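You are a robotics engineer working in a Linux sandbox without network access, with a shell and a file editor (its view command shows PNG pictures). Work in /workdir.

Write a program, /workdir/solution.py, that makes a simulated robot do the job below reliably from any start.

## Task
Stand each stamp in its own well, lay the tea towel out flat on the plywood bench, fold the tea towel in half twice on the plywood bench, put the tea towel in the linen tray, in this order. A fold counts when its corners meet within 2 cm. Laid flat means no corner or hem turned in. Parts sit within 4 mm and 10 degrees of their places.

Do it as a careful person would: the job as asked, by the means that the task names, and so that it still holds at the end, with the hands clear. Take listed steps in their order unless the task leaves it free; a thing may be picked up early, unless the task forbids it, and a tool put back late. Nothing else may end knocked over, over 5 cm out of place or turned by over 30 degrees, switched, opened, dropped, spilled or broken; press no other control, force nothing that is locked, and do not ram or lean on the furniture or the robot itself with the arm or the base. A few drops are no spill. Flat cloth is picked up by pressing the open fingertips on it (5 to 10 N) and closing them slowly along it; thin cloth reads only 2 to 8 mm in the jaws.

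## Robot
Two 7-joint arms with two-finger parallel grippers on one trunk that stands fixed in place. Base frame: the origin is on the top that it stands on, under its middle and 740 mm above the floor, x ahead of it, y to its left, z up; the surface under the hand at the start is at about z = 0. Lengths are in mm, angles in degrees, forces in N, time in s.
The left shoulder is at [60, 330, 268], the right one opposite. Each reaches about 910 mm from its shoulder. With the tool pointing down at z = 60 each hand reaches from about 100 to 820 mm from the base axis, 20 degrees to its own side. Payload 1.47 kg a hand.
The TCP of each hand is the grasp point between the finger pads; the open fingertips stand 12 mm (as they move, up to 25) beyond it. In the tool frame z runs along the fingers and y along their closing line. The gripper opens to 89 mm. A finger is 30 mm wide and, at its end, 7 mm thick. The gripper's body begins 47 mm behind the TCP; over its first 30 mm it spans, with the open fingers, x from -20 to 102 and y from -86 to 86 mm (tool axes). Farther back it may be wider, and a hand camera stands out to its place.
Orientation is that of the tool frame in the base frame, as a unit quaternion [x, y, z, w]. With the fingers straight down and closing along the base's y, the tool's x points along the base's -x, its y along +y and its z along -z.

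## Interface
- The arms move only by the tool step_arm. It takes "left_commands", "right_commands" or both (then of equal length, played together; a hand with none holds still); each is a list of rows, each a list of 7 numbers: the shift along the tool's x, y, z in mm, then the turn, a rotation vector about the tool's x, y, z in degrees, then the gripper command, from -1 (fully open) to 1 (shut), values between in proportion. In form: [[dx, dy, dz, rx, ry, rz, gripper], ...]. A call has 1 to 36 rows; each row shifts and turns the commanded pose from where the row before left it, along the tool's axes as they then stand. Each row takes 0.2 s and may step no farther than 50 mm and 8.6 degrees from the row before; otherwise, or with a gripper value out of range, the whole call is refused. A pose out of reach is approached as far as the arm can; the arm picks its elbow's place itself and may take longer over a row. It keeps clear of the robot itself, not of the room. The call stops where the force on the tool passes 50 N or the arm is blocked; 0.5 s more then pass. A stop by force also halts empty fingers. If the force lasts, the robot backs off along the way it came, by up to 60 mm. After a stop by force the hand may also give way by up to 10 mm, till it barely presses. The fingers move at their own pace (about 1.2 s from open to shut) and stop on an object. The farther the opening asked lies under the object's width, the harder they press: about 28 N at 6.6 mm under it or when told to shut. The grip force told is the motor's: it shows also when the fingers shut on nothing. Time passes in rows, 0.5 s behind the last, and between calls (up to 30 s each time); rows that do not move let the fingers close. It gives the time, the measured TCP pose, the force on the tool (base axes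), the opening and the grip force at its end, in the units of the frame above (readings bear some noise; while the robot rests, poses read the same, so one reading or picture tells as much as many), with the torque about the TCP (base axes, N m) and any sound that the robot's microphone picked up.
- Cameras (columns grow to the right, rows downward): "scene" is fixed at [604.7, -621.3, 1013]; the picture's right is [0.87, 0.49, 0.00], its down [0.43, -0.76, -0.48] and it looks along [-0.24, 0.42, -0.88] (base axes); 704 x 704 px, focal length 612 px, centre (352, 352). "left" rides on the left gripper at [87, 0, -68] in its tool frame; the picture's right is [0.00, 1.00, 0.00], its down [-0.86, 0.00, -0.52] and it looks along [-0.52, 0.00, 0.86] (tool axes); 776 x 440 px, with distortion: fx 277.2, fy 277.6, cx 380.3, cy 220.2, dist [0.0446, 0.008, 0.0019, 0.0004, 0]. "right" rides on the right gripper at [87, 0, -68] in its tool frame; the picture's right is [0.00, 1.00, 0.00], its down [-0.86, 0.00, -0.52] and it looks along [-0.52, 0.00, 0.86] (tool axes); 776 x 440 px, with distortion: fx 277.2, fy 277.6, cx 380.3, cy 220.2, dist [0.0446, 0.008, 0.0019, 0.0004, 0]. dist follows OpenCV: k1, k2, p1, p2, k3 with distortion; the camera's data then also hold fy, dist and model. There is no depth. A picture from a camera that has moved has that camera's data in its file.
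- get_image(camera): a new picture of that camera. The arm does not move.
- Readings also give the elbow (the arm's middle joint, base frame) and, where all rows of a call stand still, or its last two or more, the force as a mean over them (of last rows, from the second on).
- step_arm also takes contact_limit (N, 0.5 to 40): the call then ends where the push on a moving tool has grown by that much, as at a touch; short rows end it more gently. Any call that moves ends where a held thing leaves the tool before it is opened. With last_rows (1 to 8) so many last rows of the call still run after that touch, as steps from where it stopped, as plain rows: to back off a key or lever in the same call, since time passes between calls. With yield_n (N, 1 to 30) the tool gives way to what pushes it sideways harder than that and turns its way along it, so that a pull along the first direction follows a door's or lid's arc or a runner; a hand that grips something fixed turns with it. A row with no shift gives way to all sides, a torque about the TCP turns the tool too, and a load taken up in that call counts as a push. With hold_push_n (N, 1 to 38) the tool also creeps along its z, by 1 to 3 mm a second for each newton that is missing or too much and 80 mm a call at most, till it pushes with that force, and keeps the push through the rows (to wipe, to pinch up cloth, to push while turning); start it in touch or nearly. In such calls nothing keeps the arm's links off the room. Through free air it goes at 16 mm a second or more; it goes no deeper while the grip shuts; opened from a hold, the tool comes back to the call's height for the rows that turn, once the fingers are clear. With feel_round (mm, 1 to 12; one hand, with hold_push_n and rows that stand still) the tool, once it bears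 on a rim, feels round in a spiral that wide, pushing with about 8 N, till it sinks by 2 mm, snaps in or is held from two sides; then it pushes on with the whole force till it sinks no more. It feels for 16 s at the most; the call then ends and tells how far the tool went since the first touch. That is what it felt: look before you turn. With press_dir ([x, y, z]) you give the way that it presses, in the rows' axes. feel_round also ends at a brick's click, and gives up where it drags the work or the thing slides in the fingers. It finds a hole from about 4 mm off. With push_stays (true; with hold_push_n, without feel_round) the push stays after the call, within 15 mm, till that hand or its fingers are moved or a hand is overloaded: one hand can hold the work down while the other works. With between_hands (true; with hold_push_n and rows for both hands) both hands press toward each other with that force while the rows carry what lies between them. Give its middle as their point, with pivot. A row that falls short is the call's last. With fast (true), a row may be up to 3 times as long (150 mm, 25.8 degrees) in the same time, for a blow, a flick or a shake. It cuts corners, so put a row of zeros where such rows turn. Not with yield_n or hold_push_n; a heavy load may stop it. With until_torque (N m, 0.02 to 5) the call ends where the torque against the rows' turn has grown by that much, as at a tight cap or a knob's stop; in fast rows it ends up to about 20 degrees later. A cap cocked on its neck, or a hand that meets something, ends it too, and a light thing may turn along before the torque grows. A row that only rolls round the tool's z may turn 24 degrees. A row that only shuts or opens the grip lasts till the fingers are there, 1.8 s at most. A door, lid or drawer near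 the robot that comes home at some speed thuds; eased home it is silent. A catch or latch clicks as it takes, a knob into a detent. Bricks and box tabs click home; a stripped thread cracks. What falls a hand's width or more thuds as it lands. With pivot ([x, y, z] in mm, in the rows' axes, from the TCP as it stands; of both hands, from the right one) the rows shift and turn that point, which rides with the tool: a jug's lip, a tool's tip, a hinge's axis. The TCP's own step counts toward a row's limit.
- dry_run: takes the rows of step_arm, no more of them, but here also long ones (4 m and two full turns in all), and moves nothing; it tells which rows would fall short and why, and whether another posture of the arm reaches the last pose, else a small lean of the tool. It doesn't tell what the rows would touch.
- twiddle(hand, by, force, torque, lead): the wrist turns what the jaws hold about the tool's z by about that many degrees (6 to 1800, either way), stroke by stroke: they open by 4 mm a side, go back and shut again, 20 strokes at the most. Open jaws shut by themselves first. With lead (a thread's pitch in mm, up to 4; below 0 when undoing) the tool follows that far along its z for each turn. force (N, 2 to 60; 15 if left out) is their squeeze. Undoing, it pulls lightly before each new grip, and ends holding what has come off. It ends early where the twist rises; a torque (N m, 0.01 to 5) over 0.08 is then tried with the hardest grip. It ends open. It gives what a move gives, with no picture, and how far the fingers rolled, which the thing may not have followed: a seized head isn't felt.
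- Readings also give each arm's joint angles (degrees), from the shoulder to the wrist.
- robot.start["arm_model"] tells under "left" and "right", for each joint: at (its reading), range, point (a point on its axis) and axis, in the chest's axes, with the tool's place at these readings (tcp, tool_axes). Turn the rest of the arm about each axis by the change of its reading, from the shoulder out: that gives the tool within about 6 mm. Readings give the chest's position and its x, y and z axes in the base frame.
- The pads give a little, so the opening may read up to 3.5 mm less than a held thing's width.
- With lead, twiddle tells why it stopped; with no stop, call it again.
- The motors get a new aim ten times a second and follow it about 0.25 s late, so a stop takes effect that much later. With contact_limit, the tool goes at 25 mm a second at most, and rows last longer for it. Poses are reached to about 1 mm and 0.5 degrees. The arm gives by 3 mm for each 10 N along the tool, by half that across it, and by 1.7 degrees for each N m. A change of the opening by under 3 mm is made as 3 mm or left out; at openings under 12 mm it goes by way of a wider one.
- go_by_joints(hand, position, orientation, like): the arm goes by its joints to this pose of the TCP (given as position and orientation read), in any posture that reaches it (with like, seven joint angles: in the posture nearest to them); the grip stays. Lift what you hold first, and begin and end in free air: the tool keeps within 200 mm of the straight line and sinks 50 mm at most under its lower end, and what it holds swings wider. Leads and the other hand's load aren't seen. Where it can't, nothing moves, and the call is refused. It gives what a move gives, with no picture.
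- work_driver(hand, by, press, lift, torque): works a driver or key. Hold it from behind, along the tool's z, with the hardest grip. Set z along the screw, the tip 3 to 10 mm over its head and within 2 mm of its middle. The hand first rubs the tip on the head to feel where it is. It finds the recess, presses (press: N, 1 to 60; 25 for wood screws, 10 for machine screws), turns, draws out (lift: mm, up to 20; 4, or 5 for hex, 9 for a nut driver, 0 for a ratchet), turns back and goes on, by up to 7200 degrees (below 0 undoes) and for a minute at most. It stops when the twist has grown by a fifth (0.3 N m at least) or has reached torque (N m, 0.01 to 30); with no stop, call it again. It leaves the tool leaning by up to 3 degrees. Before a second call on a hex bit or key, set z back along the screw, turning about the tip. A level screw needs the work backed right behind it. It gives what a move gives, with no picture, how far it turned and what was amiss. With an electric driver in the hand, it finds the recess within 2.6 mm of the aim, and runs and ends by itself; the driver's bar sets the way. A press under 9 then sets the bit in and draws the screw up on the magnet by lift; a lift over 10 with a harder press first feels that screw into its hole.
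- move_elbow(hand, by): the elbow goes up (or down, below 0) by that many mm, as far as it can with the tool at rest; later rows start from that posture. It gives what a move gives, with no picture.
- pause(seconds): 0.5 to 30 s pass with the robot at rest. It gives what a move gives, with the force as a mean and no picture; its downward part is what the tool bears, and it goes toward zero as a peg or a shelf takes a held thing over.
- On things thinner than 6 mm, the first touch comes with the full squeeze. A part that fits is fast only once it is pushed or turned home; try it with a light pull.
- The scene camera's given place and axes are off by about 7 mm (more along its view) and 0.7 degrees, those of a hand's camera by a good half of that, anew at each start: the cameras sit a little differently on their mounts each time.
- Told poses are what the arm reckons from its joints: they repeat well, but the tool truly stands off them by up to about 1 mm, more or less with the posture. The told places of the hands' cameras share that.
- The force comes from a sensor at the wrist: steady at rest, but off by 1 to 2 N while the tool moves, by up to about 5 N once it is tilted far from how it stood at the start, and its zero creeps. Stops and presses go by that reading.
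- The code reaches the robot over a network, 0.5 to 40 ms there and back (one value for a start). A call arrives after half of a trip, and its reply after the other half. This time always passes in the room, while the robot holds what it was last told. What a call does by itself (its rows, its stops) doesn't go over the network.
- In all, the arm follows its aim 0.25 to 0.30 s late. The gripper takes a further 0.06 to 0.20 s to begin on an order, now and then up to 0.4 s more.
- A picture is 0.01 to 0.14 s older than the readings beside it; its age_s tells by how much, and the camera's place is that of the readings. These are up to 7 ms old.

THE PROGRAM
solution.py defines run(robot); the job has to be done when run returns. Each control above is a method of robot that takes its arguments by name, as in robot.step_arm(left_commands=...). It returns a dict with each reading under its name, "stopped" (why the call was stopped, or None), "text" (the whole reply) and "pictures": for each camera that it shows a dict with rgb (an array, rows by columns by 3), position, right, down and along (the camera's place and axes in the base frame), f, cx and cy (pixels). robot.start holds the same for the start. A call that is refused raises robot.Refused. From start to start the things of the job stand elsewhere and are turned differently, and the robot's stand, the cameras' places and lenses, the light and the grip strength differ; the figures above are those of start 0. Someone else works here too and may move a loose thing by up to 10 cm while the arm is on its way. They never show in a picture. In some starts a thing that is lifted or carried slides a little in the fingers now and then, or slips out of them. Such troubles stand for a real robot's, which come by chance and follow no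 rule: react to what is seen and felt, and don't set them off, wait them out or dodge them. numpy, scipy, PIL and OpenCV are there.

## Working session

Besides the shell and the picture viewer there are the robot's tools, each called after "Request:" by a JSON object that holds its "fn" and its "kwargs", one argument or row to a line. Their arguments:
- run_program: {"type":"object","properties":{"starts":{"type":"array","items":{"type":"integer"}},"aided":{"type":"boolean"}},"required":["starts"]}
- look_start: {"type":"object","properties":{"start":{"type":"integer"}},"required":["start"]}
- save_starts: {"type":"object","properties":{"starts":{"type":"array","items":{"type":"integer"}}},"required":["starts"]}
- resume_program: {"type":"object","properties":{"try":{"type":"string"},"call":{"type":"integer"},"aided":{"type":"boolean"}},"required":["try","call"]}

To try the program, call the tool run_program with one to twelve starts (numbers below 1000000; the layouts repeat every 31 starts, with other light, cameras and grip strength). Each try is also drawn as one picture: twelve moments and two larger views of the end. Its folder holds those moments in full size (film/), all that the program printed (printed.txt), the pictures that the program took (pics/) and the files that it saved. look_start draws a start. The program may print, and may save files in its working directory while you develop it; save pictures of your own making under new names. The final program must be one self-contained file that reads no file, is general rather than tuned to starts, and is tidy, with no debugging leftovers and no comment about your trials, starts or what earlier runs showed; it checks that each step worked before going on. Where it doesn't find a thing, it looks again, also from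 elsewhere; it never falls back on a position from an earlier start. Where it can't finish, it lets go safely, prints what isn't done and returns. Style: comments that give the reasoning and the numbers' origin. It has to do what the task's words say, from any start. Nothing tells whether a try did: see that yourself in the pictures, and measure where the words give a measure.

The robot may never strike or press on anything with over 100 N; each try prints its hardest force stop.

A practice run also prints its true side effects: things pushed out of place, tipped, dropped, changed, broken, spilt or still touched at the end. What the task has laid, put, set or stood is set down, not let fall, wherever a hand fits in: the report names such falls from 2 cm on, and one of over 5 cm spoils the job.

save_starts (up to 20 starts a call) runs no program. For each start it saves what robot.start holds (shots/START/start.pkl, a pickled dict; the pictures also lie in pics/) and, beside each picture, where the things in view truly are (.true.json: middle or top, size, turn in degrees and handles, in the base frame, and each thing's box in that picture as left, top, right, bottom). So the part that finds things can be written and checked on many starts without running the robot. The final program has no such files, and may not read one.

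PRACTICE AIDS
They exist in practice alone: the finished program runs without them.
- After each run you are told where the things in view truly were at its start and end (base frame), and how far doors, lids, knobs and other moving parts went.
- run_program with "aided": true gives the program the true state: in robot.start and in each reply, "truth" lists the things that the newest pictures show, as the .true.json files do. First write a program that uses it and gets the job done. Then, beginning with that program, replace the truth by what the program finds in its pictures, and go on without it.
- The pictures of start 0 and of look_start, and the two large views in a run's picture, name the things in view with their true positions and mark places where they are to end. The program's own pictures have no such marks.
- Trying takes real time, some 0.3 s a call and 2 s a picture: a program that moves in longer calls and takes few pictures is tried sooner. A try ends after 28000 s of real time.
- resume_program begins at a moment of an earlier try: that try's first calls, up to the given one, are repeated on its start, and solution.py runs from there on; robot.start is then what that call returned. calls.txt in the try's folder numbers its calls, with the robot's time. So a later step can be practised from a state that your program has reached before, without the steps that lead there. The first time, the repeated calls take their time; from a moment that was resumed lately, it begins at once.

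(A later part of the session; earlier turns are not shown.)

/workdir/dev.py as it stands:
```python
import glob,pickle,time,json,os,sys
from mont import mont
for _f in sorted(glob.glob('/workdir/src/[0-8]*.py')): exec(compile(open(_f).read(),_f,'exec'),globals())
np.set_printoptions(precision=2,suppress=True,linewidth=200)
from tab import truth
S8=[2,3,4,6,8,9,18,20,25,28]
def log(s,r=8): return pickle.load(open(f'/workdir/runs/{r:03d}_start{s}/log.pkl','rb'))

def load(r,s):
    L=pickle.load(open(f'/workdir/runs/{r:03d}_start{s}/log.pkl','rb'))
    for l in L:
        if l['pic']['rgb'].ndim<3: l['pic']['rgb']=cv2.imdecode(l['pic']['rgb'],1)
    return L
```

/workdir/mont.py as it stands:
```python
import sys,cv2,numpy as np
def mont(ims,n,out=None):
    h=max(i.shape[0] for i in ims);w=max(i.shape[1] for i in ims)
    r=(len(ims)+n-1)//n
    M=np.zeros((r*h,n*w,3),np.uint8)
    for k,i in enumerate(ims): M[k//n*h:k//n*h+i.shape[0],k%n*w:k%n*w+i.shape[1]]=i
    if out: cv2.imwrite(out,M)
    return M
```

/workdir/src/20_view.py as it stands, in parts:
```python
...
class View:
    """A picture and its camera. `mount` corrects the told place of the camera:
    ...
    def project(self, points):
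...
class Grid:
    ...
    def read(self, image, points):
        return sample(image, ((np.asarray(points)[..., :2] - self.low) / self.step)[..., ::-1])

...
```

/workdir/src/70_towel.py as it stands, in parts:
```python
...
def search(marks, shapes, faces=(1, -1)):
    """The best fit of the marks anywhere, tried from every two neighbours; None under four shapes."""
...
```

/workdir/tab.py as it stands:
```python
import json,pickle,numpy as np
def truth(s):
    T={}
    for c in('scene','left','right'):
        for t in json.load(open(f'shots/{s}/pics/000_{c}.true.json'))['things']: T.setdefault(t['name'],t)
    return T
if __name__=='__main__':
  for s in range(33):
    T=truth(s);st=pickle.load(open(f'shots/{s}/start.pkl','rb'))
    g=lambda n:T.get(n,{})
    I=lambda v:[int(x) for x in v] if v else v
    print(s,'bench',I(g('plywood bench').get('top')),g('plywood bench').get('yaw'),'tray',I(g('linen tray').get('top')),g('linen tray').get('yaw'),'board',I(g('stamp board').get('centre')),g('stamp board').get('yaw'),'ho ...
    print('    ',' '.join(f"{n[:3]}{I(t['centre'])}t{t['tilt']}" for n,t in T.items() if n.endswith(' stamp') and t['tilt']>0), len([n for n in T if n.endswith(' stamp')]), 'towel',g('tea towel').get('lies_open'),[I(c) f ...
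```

View /workdir/v/a.jpg

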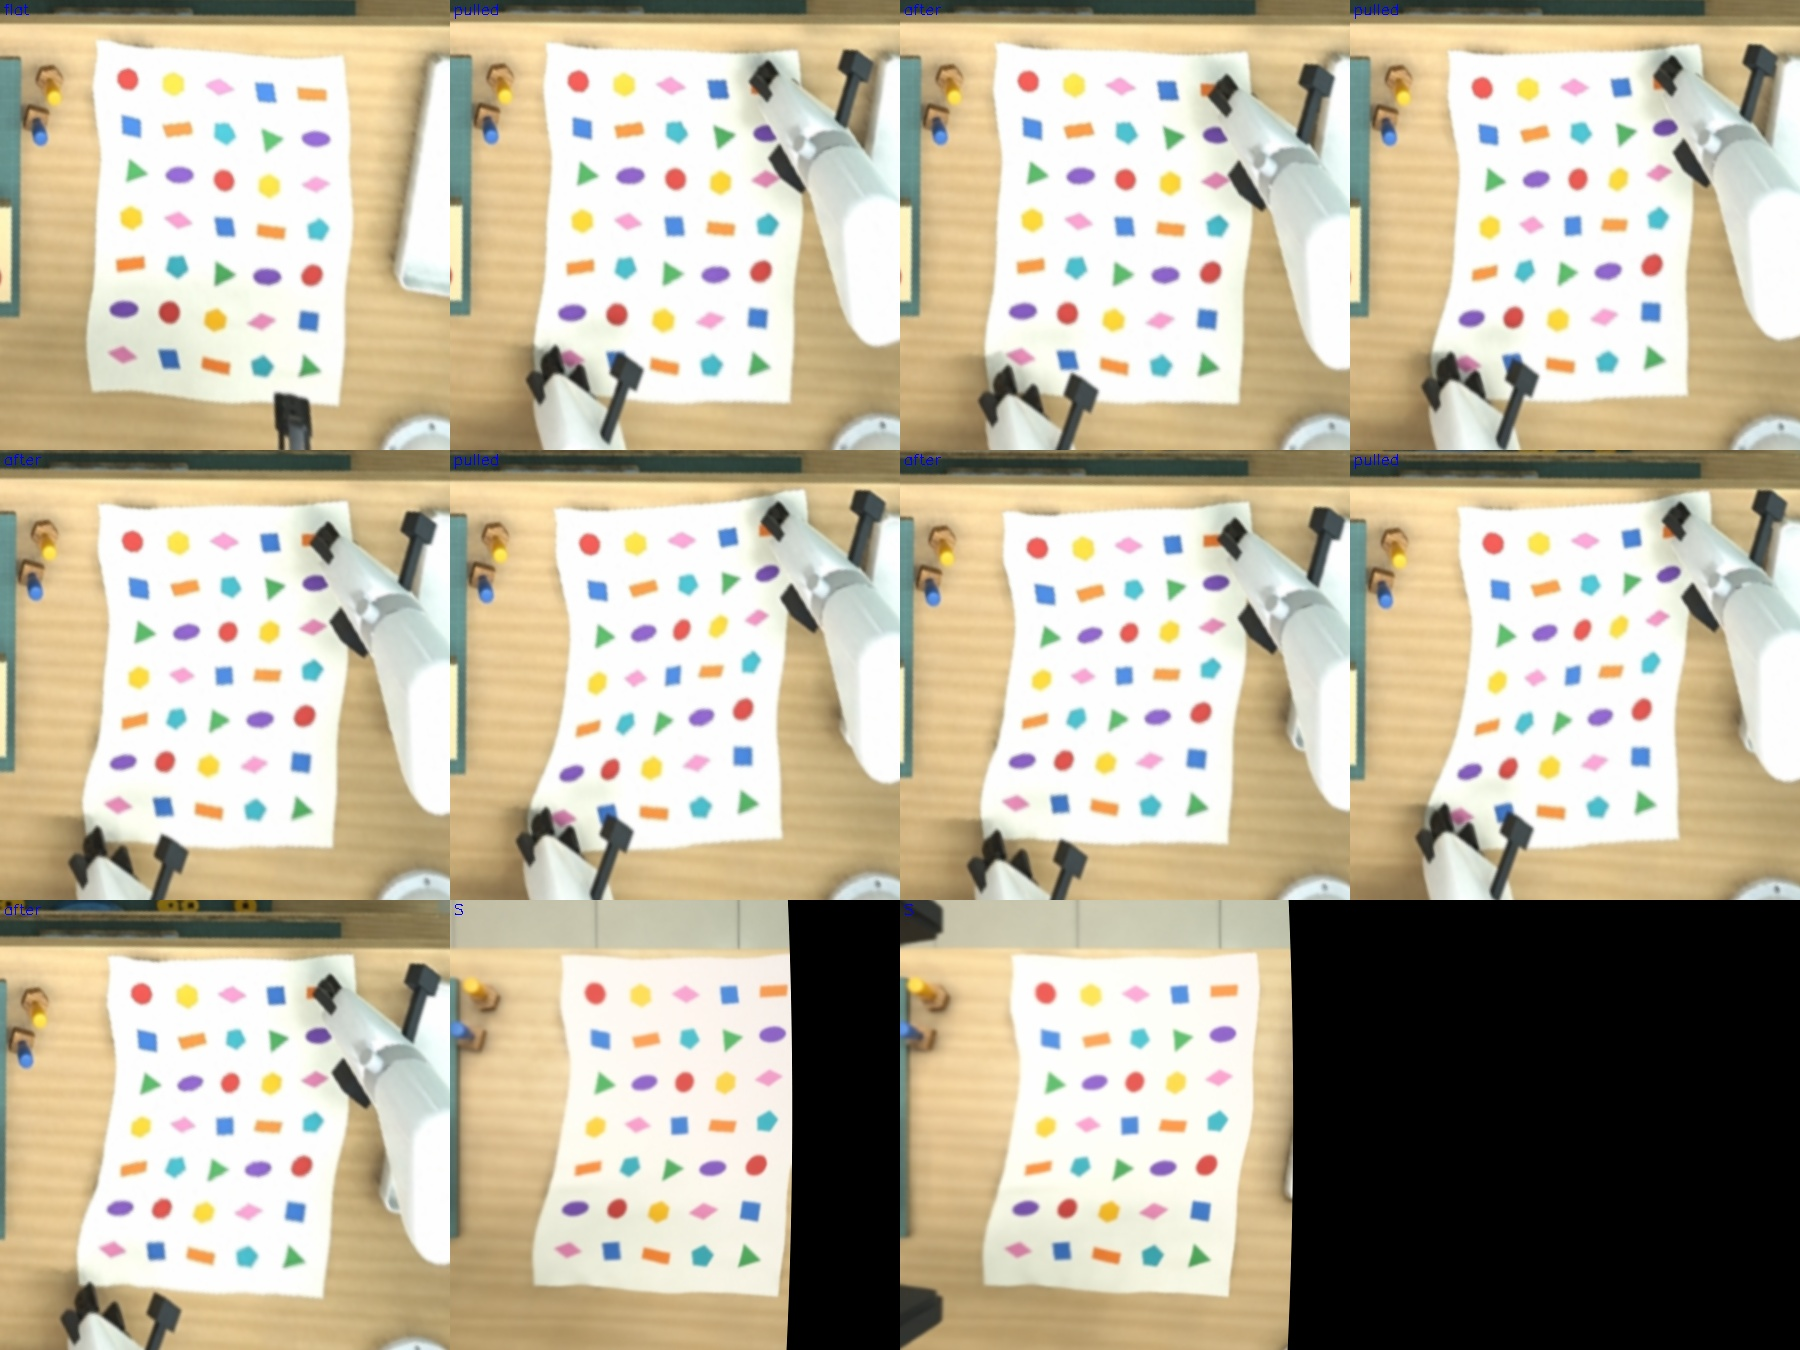

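```bash
cd /workdir && grep -n "EXP out\|jaws\|TROUBLE\|TRUTH out\|TRUTH held" runs/029_start12/notes.txt | head -18 | cut -c1-150; grep -B9 -m1 "TROUBLE" runs/029_start12/notes.txt | cut -c1-230; echo; grep -B12 -A8 -m1 "TROUBLE" runs/029_start20/notes.txt | cut -c1-330; echo; grep -A22 "overtray" runs/029_start27/notes.txt | grep " t " | cut -c1-230
```

```text
74:  TRUTH out (0.83, 17.0, [[270, -291, 1], [578, -279, -15], [566, 32, -27], [250, 12, 2]])
75:EXP out 19 22 [[1,2],[-2,3]] true [[-3,-1],[-2,0]]
82:  TRUTH held (0.84, 17.0, [[270, -291, 1], [582, -276, 11], [564, 32, -28], [250, 12, 2]])
83:EXP jaws l 0.0 [[-20,-33,1]]
84:EXP jaws r 1.6 [[-1,0,-20]]
86:TROUBLE 0 the fingers didn't get hold of the tea towel
132:  TRUTH out (0.86, 15.0, [[224, -299, 1], [575, -279, -24], [567, 31, -26], [224, 4, 2]])
133:EXP out 19 22 [[0,1],[1,2]] true [[-2,-1],[0,1]]
140:  TRUTH held (0.88, 15.0, [[224, -299, 1], [584, -276, 10], [566, 31, -26], [224, 4, 2]])
141:EXP jaws l 0.0 [[-18,-31,0]]
142:EXP jaws r 1.9 [[1,1,-19]]
144:TROUBLE 0 the fingers didn't get hold of the tea towel
189:  TRUTH out (0.9, 14.0, [[211, -302, 1], [577, -281, -16], [571, 31, -22], [215, 5, 2]])
190:EXP out 19 22 [[-2,0],[0,0]] true [[-2,0],[-4,0]]
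197:  TRUTH held (0.92, 14.0, [[211, -302, 1], [582, -278, 12], [584, 28, 12], [215, 5, 2]])
198:EXP jaws l 1.9 [[0,0,-20]]
199:EXP jaws r 1.6 [[-1,0,-21]]
250:  TRUTH out (1.0, 4.0, [[578, -277, -21], [147, -259, 2], [147, 50, 2], [582, 30, -12]])
     t 149.8 #64 l[583.6, 47.3, -5.2, -180.0, 0.0, 55.0] w75.3 F[-0.3, 0.6, -0.1] E[312, 340, 426] r[583.4, -293.0, -5.1, -180.0, 0.0, -55.1] w74.8 F[0.8, -0.3, -0.4] E[292, -416, 431] 
     t 151.7 #65 l[583.5, 7.1, -4.9, -180.0, 0.0, 55.0] w75.3 F[-0.7, 0.3, -0.6] E[315, 323, 418] r[583.3, -253.1, -4.8, -180.0, 0.0, -55.0] w74.8 F[0.8, 0.0, -0.5] E[292, -403, 438] 
     t 154.9 #66 l[583.5, 33.7, 14.0, -180.0, 0.1, 55.0] w0.0 F[-0.5, 0.4, -0.2] E[305, 336, 437] r[583.4, -279.5, 13.9, -180.1, 0.0, -54.9] w1.6 F[0.5, -0.1, -0.2] E[284, -409, 447] 
     t 155.7 #67 l[583.5, 33.8, 13.9, -180.0, 0.2, 55.1] w0.0 F[-0.4, 0.4, 0.0] E[305, 336, 437] r[583.4, -279.6, 13.8, -180.1, 0.1, -54.9] w1.6 F[0.7, -0.2, -0.1] E[284, -409, 447] 
     pic 11 scene
  TRUTH held (0.84, 17.0, [[270, -291, 1], [582, -276, 11], [564, 32, -28], [250, 12, 2]])
EXP jaws l 0.0 [[-20,-33,1]]
EXP jaws r 1.6 [[-1,0,-20]]
EXP hold [0.0, 1.6]
TROUBLE 0 the fingers didn't get hold of the tea towel

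     t 113.1 #48 l[560.1, -161.5, 26.6, -173.3, 0.1, 0.0] w45.2 F[0.1, -0.1, -0.1] E[251, 120, 356] r[332.0, -188.1, 26.6, -173.4, -0.0, 0.0] w44.8 F[0.1, 0.0, 1.6] E[84, -303, 564] 
     t 114.5 #49 l[561.1, -162.2, 25.7, -173.3, 0.1, -0.2] w45.6 F[-1.4, 1.2, 7.4] E[253, 120, 352] r[332.8, -188.1, 26.2, -173.3, -0.3, 0.4] w45.2 F[-1.6, -0.1, 6.7] E[85, -303, 562] 
     t 120.0 #50 l[561.3, -163.2, 28.0, -173.3, 0.3, 0.2] w4.3 F[0.9, -1.0, 6.8] E[251, 120, 355] r[333.4, -187.3, 27.8, -173.5, 0.1, 0.3] w2.8 F[-0.1, -2.1, 8.9] E[83, -303, 564] 
EXP hold [4.3, 2.8]
     t 124.7 #51 l[611.7, 5.3, 370.7, -90.1, -3.5, 5.9] w4.1 F[0.2, 0.1, -0.7] E[228, 202, 478] r[614.0, -226.2, 370.5, -89.9, 0.1, -0.1] w2.8 F[0.2, 0.4, 0.0] E[208, -310, 525] 
     t 126.0 #52 l[611.9, 11.2, 367.0, -90.1, -2.6, 4.7] w4.1 F[-0.1, -1.8, -0.4] E[233, 203, 473] r[613.3, -233.4, 368.3, -90.0, 0.4, -0.2] w2.8 F[-0.2, 1.6, 0.0] E[206, -313, 527] stopped in row 4 (right hand): the force on the tool changed by as much as was asked; the commanded pose now lies on the row's line, as far along as
     t 133.8 #53 l[308.2, 7.8, 34.2, -89.8, 0.1, -0.1] w4.1 F[0.4, -1.2, 0.9] E[109, 239, 547] r[308.8, -230.5, 33.6, -89.8, -0.0, 0.1] w2.8 F[0.8, 1.5, 1.7] E[42, -320, 564] 
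     t 134.8 #54 l[295.0, 7.7, 30.7, -89.9, 0.0, 0.0] w4.1 F[0.5, -1.4, 1.2] E[105, 240, 548] r[295.3, -230.2, 30.3, -89.9, -0.0, 0.1] w2.8 F[0.4, 0.6, 2.5] E[34, -323, 565] 
     t 137.2 #55 l[295.0, 7.9, 30.8, -89.9, -0.1, -0.1] w29.5 F[-0.2, -0.2, 0.0] E[105, 240, 548] r[295.7, -230.7, 30.0, -89.9, -0.1, 0.1] w29.3 F[0.2, -0.1, 0.0] E[37, -322, 565] 
     t 138.6 #56 l[295.1, 8.1, 60.8, -90.0, -0.1, -0.1] w30.0 F[-0.1, -0.2, -0.3] E[98, 266, 556] r[295.9, -231.0, 59.8, -90.0, -0.2, 0.0] w29.5 F[0.1, -0.1, -0.1] E[-7, -333, 558] 
     t 141.7 #57 l[373.4, 78.8, 243.0, -139.9, -0.0, -0.0] w50.0 F[-0.2, -0.3, 0.1] E[74, 372, 562] r[366.8, -297.6, 269.4, -126.6, 0.1, 0.0] w50.0 F[0.1, 0.4, -0.1] E[-59, -318, 540] 
     t 146.1 #58 l[401.5, 219.4, 300.4, -238.9, -0.6, -0.3] w88.8 F[-0.1, 0.0, 0.0] E[69, 482, 522] r[380.1, -430.8, 378.7, -199.7, 0.1, -0.2] w88.8 F[-0.1, 0.3, 0.2] E[-16, -290, 553] stopped in row 13 (left hand): the arm was blocked (forearm on something outside); the commanded pose is now the measured one
TROUBLE 0 stopped in row 13 (left hand): the arm was blocked (forearm on something outside); the commanded pose is now the measure
     pic 9 scene
  TRUTH trouble (0.71, 31.0, [[312, 42, 1], [573, 45, 1], [598, -265, 6], [354, -213, 2]])
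     t 150.0 #60 r[422.0, -503.9, 390.2, -90.0, 16.0, 0.0] w88.8 F[0.1, 0.2, -0.2] E[64, -353, 565] 
     pic 10 right
EXP tray (array([ 424., -460.]), -15) 0.97 [ 4. -1.]
     t 153.1 #62 r[406.9, -473.1, 387.1, -129.3, -0.0, 0.1] w88.8 F[-0.1, 0.1, -0.2] E[10, -333, 561] 
     t 155.7 #63 r[380.0, -430.0, 380.0, -200.0, 0.0, -0.0] w88.8 F[-0.1, -0.1, 0.4] E[-19, -302, 552] 
     elbow left 148 [68.9, 483.0, 523.0] [-3.8, 351.0, 558.0] [-0.1 -0.2  0.  -0.1 -0.   0.2  0. ] 157.4

     t 677.2 #308 l[563.1, -315.3, 49.7, -205.0, 19.4, 40.0] w3.2 F[-2.4, -7.6, 0.1] E[273, 125, 304] r[513.2, -422.6, 50.1, -204.8, 19.4, -40.0] w4.4 F[0.2, 6.0, -1.4] E[179, -379, 536] 
     t 679.1 #309 l[574.6, -319.4, 35.8, -205.0, 19.4, 40.3] w3.2 F[-1.2, -3.3, 1.0] E[270, 121, 250] r[523.9, -426.3, 36.8, -204.3, 19.2, -40.4] w4.0 F[-0.6, 1.4, 1.3] E[196, -388, 525] stopped in row 5 (right hand): the force on
     t 680.6 #311 l[568.8, -326.3, 42.0, -205.0, 19.4, 40.3] w26.4 F[-0.3, -0.4, -0.5] E[268, 119, 254] r[525.5, -417.2, 43.3, -204.3, 19.2, -40.4] w26.0 F[-0.9, -1.3, -0.9] E[192, -383, 529] 
     t 682.9 #312 l[570.8, -295.5, 73.5, -205.0, 19.4, 40.3] w26.4 F[-0.5, -0.6, -0.4] E[277, 139, 336] r[503.6, -438.8, 74.9, -204.3, 19.2, -40.4] w26.0 F[-1.1, -1.3, -0.9] E[160, -378, 543] 
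     t 684.5 #313 l[570.9, -295.5, 143.5, -205.0, 19.4, 40.2] w26.4 F[-0.5, -0.6, -0.4] E[271, 145, 367] r[503.6, -438.8, 144.8, -204.3, 19.2, -40.4] w26.0 F[-0.9, -1.3, -0.9] E[110, -357, 559] 
     t 689.5 #314 l[399.8, 220.0, 300.3, -240.0, 0.0, 0.0] w88.8 F[-0.3, -0.6, -0.5] E[15, 405, 551] 
     t 693.6 #315 r[379.9, -429.8, 380.0, -200.1, 0.0, 0.1] w88.8 F[-0.6, -0.4, 0.3] E[-22, -308, 553] 
     t 697.6 #316 r[465.1, -388.8, 310.0, -90.1, 15.9, 0.1] w88.8 F[-1.5, -0.6, -0.3] E[50, -353, 565] 
     t 702.1 #318 r[380.2, -429.8, 379.8, -200.0, 0.1, 0.0] w88.8 F[-0.2, -0.4, 0.2] E[-25, -319, 553] 
```

```bash
cd /workdir && cat > k5.py <<'E'
from dev import *
ims=[]
for a in sys.argv[1:]:
    r,s,tag,k,cam=a.split(':');L=[l for l in load(int(r),int(s)) if l.get('tag')==tag and l['cam'][0]==cam];l=L[int(k)];im=l['pic']['rgb'][...,::-1]
    if cam=='s':
        t=l['truth'].get('tea towel');v=View(l['pic'],np.zeros(6));p=np.int32(v.project(np.array(t['centre'],float)[None])[0]) if t else [352,352];x,y=np.clip(p[0],170,534),np.clip(p[1],125,579);im=im[y-125:y+125,x-170:x+170]
    else: im=im[:,90:686]
    im=cv2.resize(np.ascontiguousarray(im),(600,443),interpolation=cv2.INTER_CUBIC);cv2.putText(im,a,(3,14),0,.5,(255,0,0));ims.append(im)
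mont(ims,3,'v/a.jpg')
E
grep -n "def " src/20_view.py; python3 k5.py 29:12:out:0:l 29:12:held:0:s 29:12:held:1:s 29:20:trouble:0:s 29:27:laid:2:s 29:27:T:0:r 29:2:T:0:r 29:1:T:0:r 29:20:T:0:r
```

```text
21:def gamut_table(corners):
31:def sample(image, pixels):
42:def ramp(value, low, high):
50:    def __init__(self, picture, mount=np.zeros(6)):
62:    def remount(self, mount):
67:    def project(self, points):
76:    def rays(self, pixels):
82:    def scale(self, point):
86:    def sees(self, points, margin=3):
90:    def cover(self, points):
94:    def shows(self, points, margin=3):
101:    def colour(self, k):
109:    def across(self, points, directions):
115:    def contrast(self, pixels, normals):
120:    def snap(self, points, directions, reach, width=0.0):
143:    def misfit(self, points, found):
151:    def __init__(self, low, high, step):
156:    def pixels(self, view, z):
159:    def draw(self, view, image, z):
162:    def read(self, image, points):
165:    def peak(self, image):
```

View /workdir/v/a.jpg

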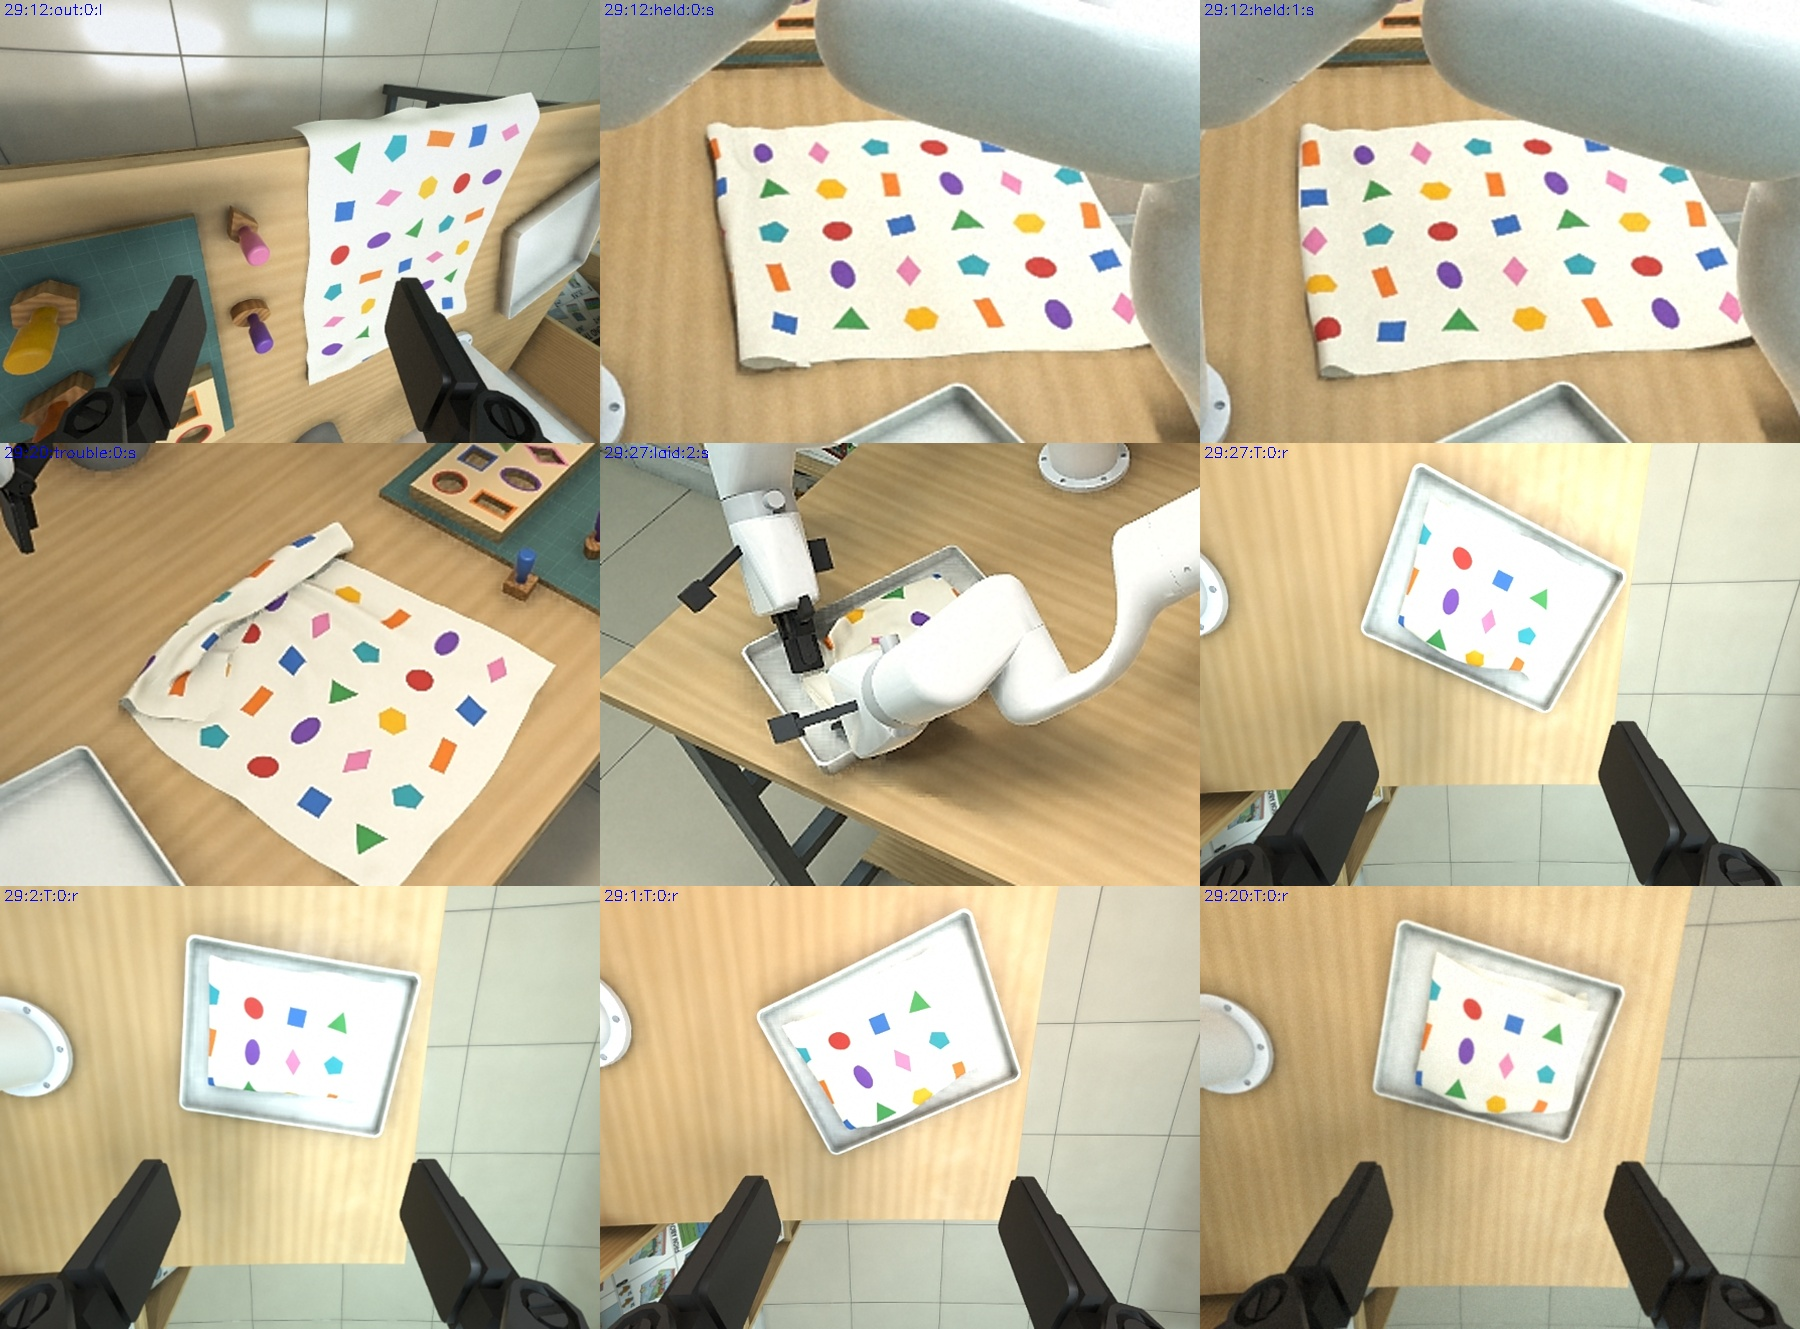

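```bash
cd /workdir && python3 - <<'E'
import glob,re,numpy as np
from tab import truth
for f in sorted(glob.glob('runs/0*_start*/notes.txt')):
    run,s=re.search(r'(\d+)_start(\d+)',f).groups();T=open(f).read();b=truth(int(s)%31)['stamp board']['centre']
    for l in T.split('\n'):
        if 'something outside' in l and ' t ' in l: print(run,s,'board',np.int32(b[:2]),re.findall(r'E\[[^\]]*\]',l),l[l.find('stopped'):][:90])
    if run=='029':
        e=[list(map(int,m)) for m in re.findall(r' l\[[^\]]*\] w\S+ F\[[^\]]*\] E\[(-?\d+), (-?\d+), (-?\d+)\]',T)]
        x=re.findall(r' l\[([\d.]+), \S+ -[3-7]\.\d, \S+ \S+ 5[45]\.\d\]',T)
        print('   ',s,np.int32(b[:2]),sorted(e,key=lambda p:-p[1])[:3],'front err',float(x[0])-27-b[0]-199)
E
grep -A1 -B1 "EXP unwound" runs/029_start2/notes.txt | cut -c1-120 | head -12; grep -o "fell short.*\|arm was blocked[^;]*" runs/029_start*/notes.txt | cut -c1-100 | sort | uniq -c
```

```text
009 6 board [356 255] [] stopped in row 1 (left hand): the arm was blocked (forearm on something outside); the comm
009 6 board [356 255] [] stopped in row 3 (left hand): the arm was blocked (forearm on something outside); the comm
009 6 board [356 255] [] stopped in row 2 (left hand): the arm was blocked (forearm on something outside); the comm
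011 8 board [456 255] [] stopped in row 12 (right hand): the arm was blocked (forearm on something outside); the co
012 25 board [406 205] [] stopped in row 2 (left hand): the arm was blocked (forearm on something outside); the comm
012 6 board [356 255] [] stopped in row 3 (left hand): the arm was blocked (upper arm on something outside); the co
012 9 board [456 255] [] stopped in row 24 (right hand): the arm was blocked (upper arm on something outside); the 
013 22 board [456 355] ['E[-83, 436, 505]', 'E[-112, -449, 478]'] stopped in row 5 (right hand): the arm was blocked (upper arm on something outside); the c
014 0 board [406 305] ['E[-179, -249, 427]'] stopped in row 11 (right hand): the arm was blocked (upper arm on something outside); the 
014 0 board [406 305] ['E[-175, -290, 447]'] stopped in row 11 (right hand): the arm was blocked (upper arm on something outside); the 
015 7 board [456 205] ['E[-11, 413, 545]', 'E[-72, -387, 529]'] stopped in row 18 (left hand): the arm was blocked (forearm on something outside); the com
028 36 board [406 305] ['E[173, 530, 456]', 'E[66, -602, 386]'] stopped in row 2 (left hand): the arm was blocked (forearm on something outside); the comm
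028 5 board [406 305] ['E[160, 532, 461]', 'E[66, -606, 380]'] stopped in row 4 (left hand): the arm was blocked (forearm on something outside); the comm
    0 [406 305] [[326, 458, 243], [326, 458, 243], [335, 440, 294]] front err -2.0
    1 [456 355] [[83, 529, 487], [104, 524, 487], [167, 516, 474]] front err 0.5
    12 [356 255] [[22, 416, 551], [22, 415, 551], [17, 406, 553]] front err 1.6000000000000227
    2 [406 305] [[111, 482, 517], [137, 478, 515], [212, 471, 480]] front err -0.6000000000000227
029 20 board [456 255] ['E[69, 482, 522]', 'E[-16, -290, 553]'] stopped in row 13 (left hand): the arm was blocked (forearm on something outside); the com
    20 [456 255] [[69, 482, 522], [181, 478, 494], [198, 471, 489]] front err -1.0
029 27 board [456 355] ['E[200, 488, 478]', 'E[113, -582, 417]'] stopped in row 2 (right hand): the arm was blocked (forearm on something outside); the com
029 27 board [456 355] ['E[123, -578, 420]'] stopped in row 2 (right hand): the arm was blocked (forearm on something outside); the com
    27 [456 355] [[123, 497, 506], [200, 488, 478], [203, 487, 476]] front err -2.7999999999999545
    3 [406 205] [[19, 416, 550], [20, 415, 550], [18, 415, 549]] front err 0.7999999999999545
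    7 [456 205] [[23, 425, 548], [227, 399, 504], [10, 397, 553]] front err 0.5
     t 443.6 #197 l[336.8, 39.7, 170.0, -341.4, 17.4, -41.7] w23.6 F[0.1, 1.1, 1.4] E[111, 482, 517] 
EXP unwound left [17.7, -23.8, 0.1, 128.2, 0.3, 75.5, -42.0]
     t 446.8 #198 l[399.8, 220.1, 300.9, -239.7, 0.2, 0.1] w23.6 F[0.3, -0.2, 0.2] E[-7, 351, 557] 
     t 447.8 #199 r[345.1, -211.5, 170.0, -18.6, 17.3, 41.7] w23.9 F[0.3, 0.0, -0.6] E[-24, -554, 444] 
EXP unwound right [-16.6, -26.7, -0.5, 117.3, -0.2, 89.3, 3.1]
     t 451.4 #200 r[380.1, -430.1, 380.1, -200.1, 0.1, -0.0] w23.9 F[0.4, -0.1, 0.4] E[-21, -305, 553] 
      1 runs/029_start0/notes.txt:fell short
      2 runs/029_start20/notes.txt:arm was blocked (forearm on something outside)
      2 runs/029_start27/notes.txt:arm was blocked (forearm on something outside)
```

```bash
cd /workdir && python3 k5.py 29:20:trouble:0:s 2>/dev/null; python3 - <<'E'
import cv2,glob
from mont import mont
ims=[cv2.resize(cv2.imread(f'/workdir/shots/{s}/pics/000_scene.png') if glob.glob(f'/workdir/shots/{s}/pics/000_scene.png') else cv2.imread(glob.glob(f'/workdir/shots/{s}/pics/*scene*.png')[0]),(600,600)) for s in (20,3,7,12,25,17)]
mont(ims,3,'/workdir/v/a.jpg')
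E
```

```text
(no output)
```

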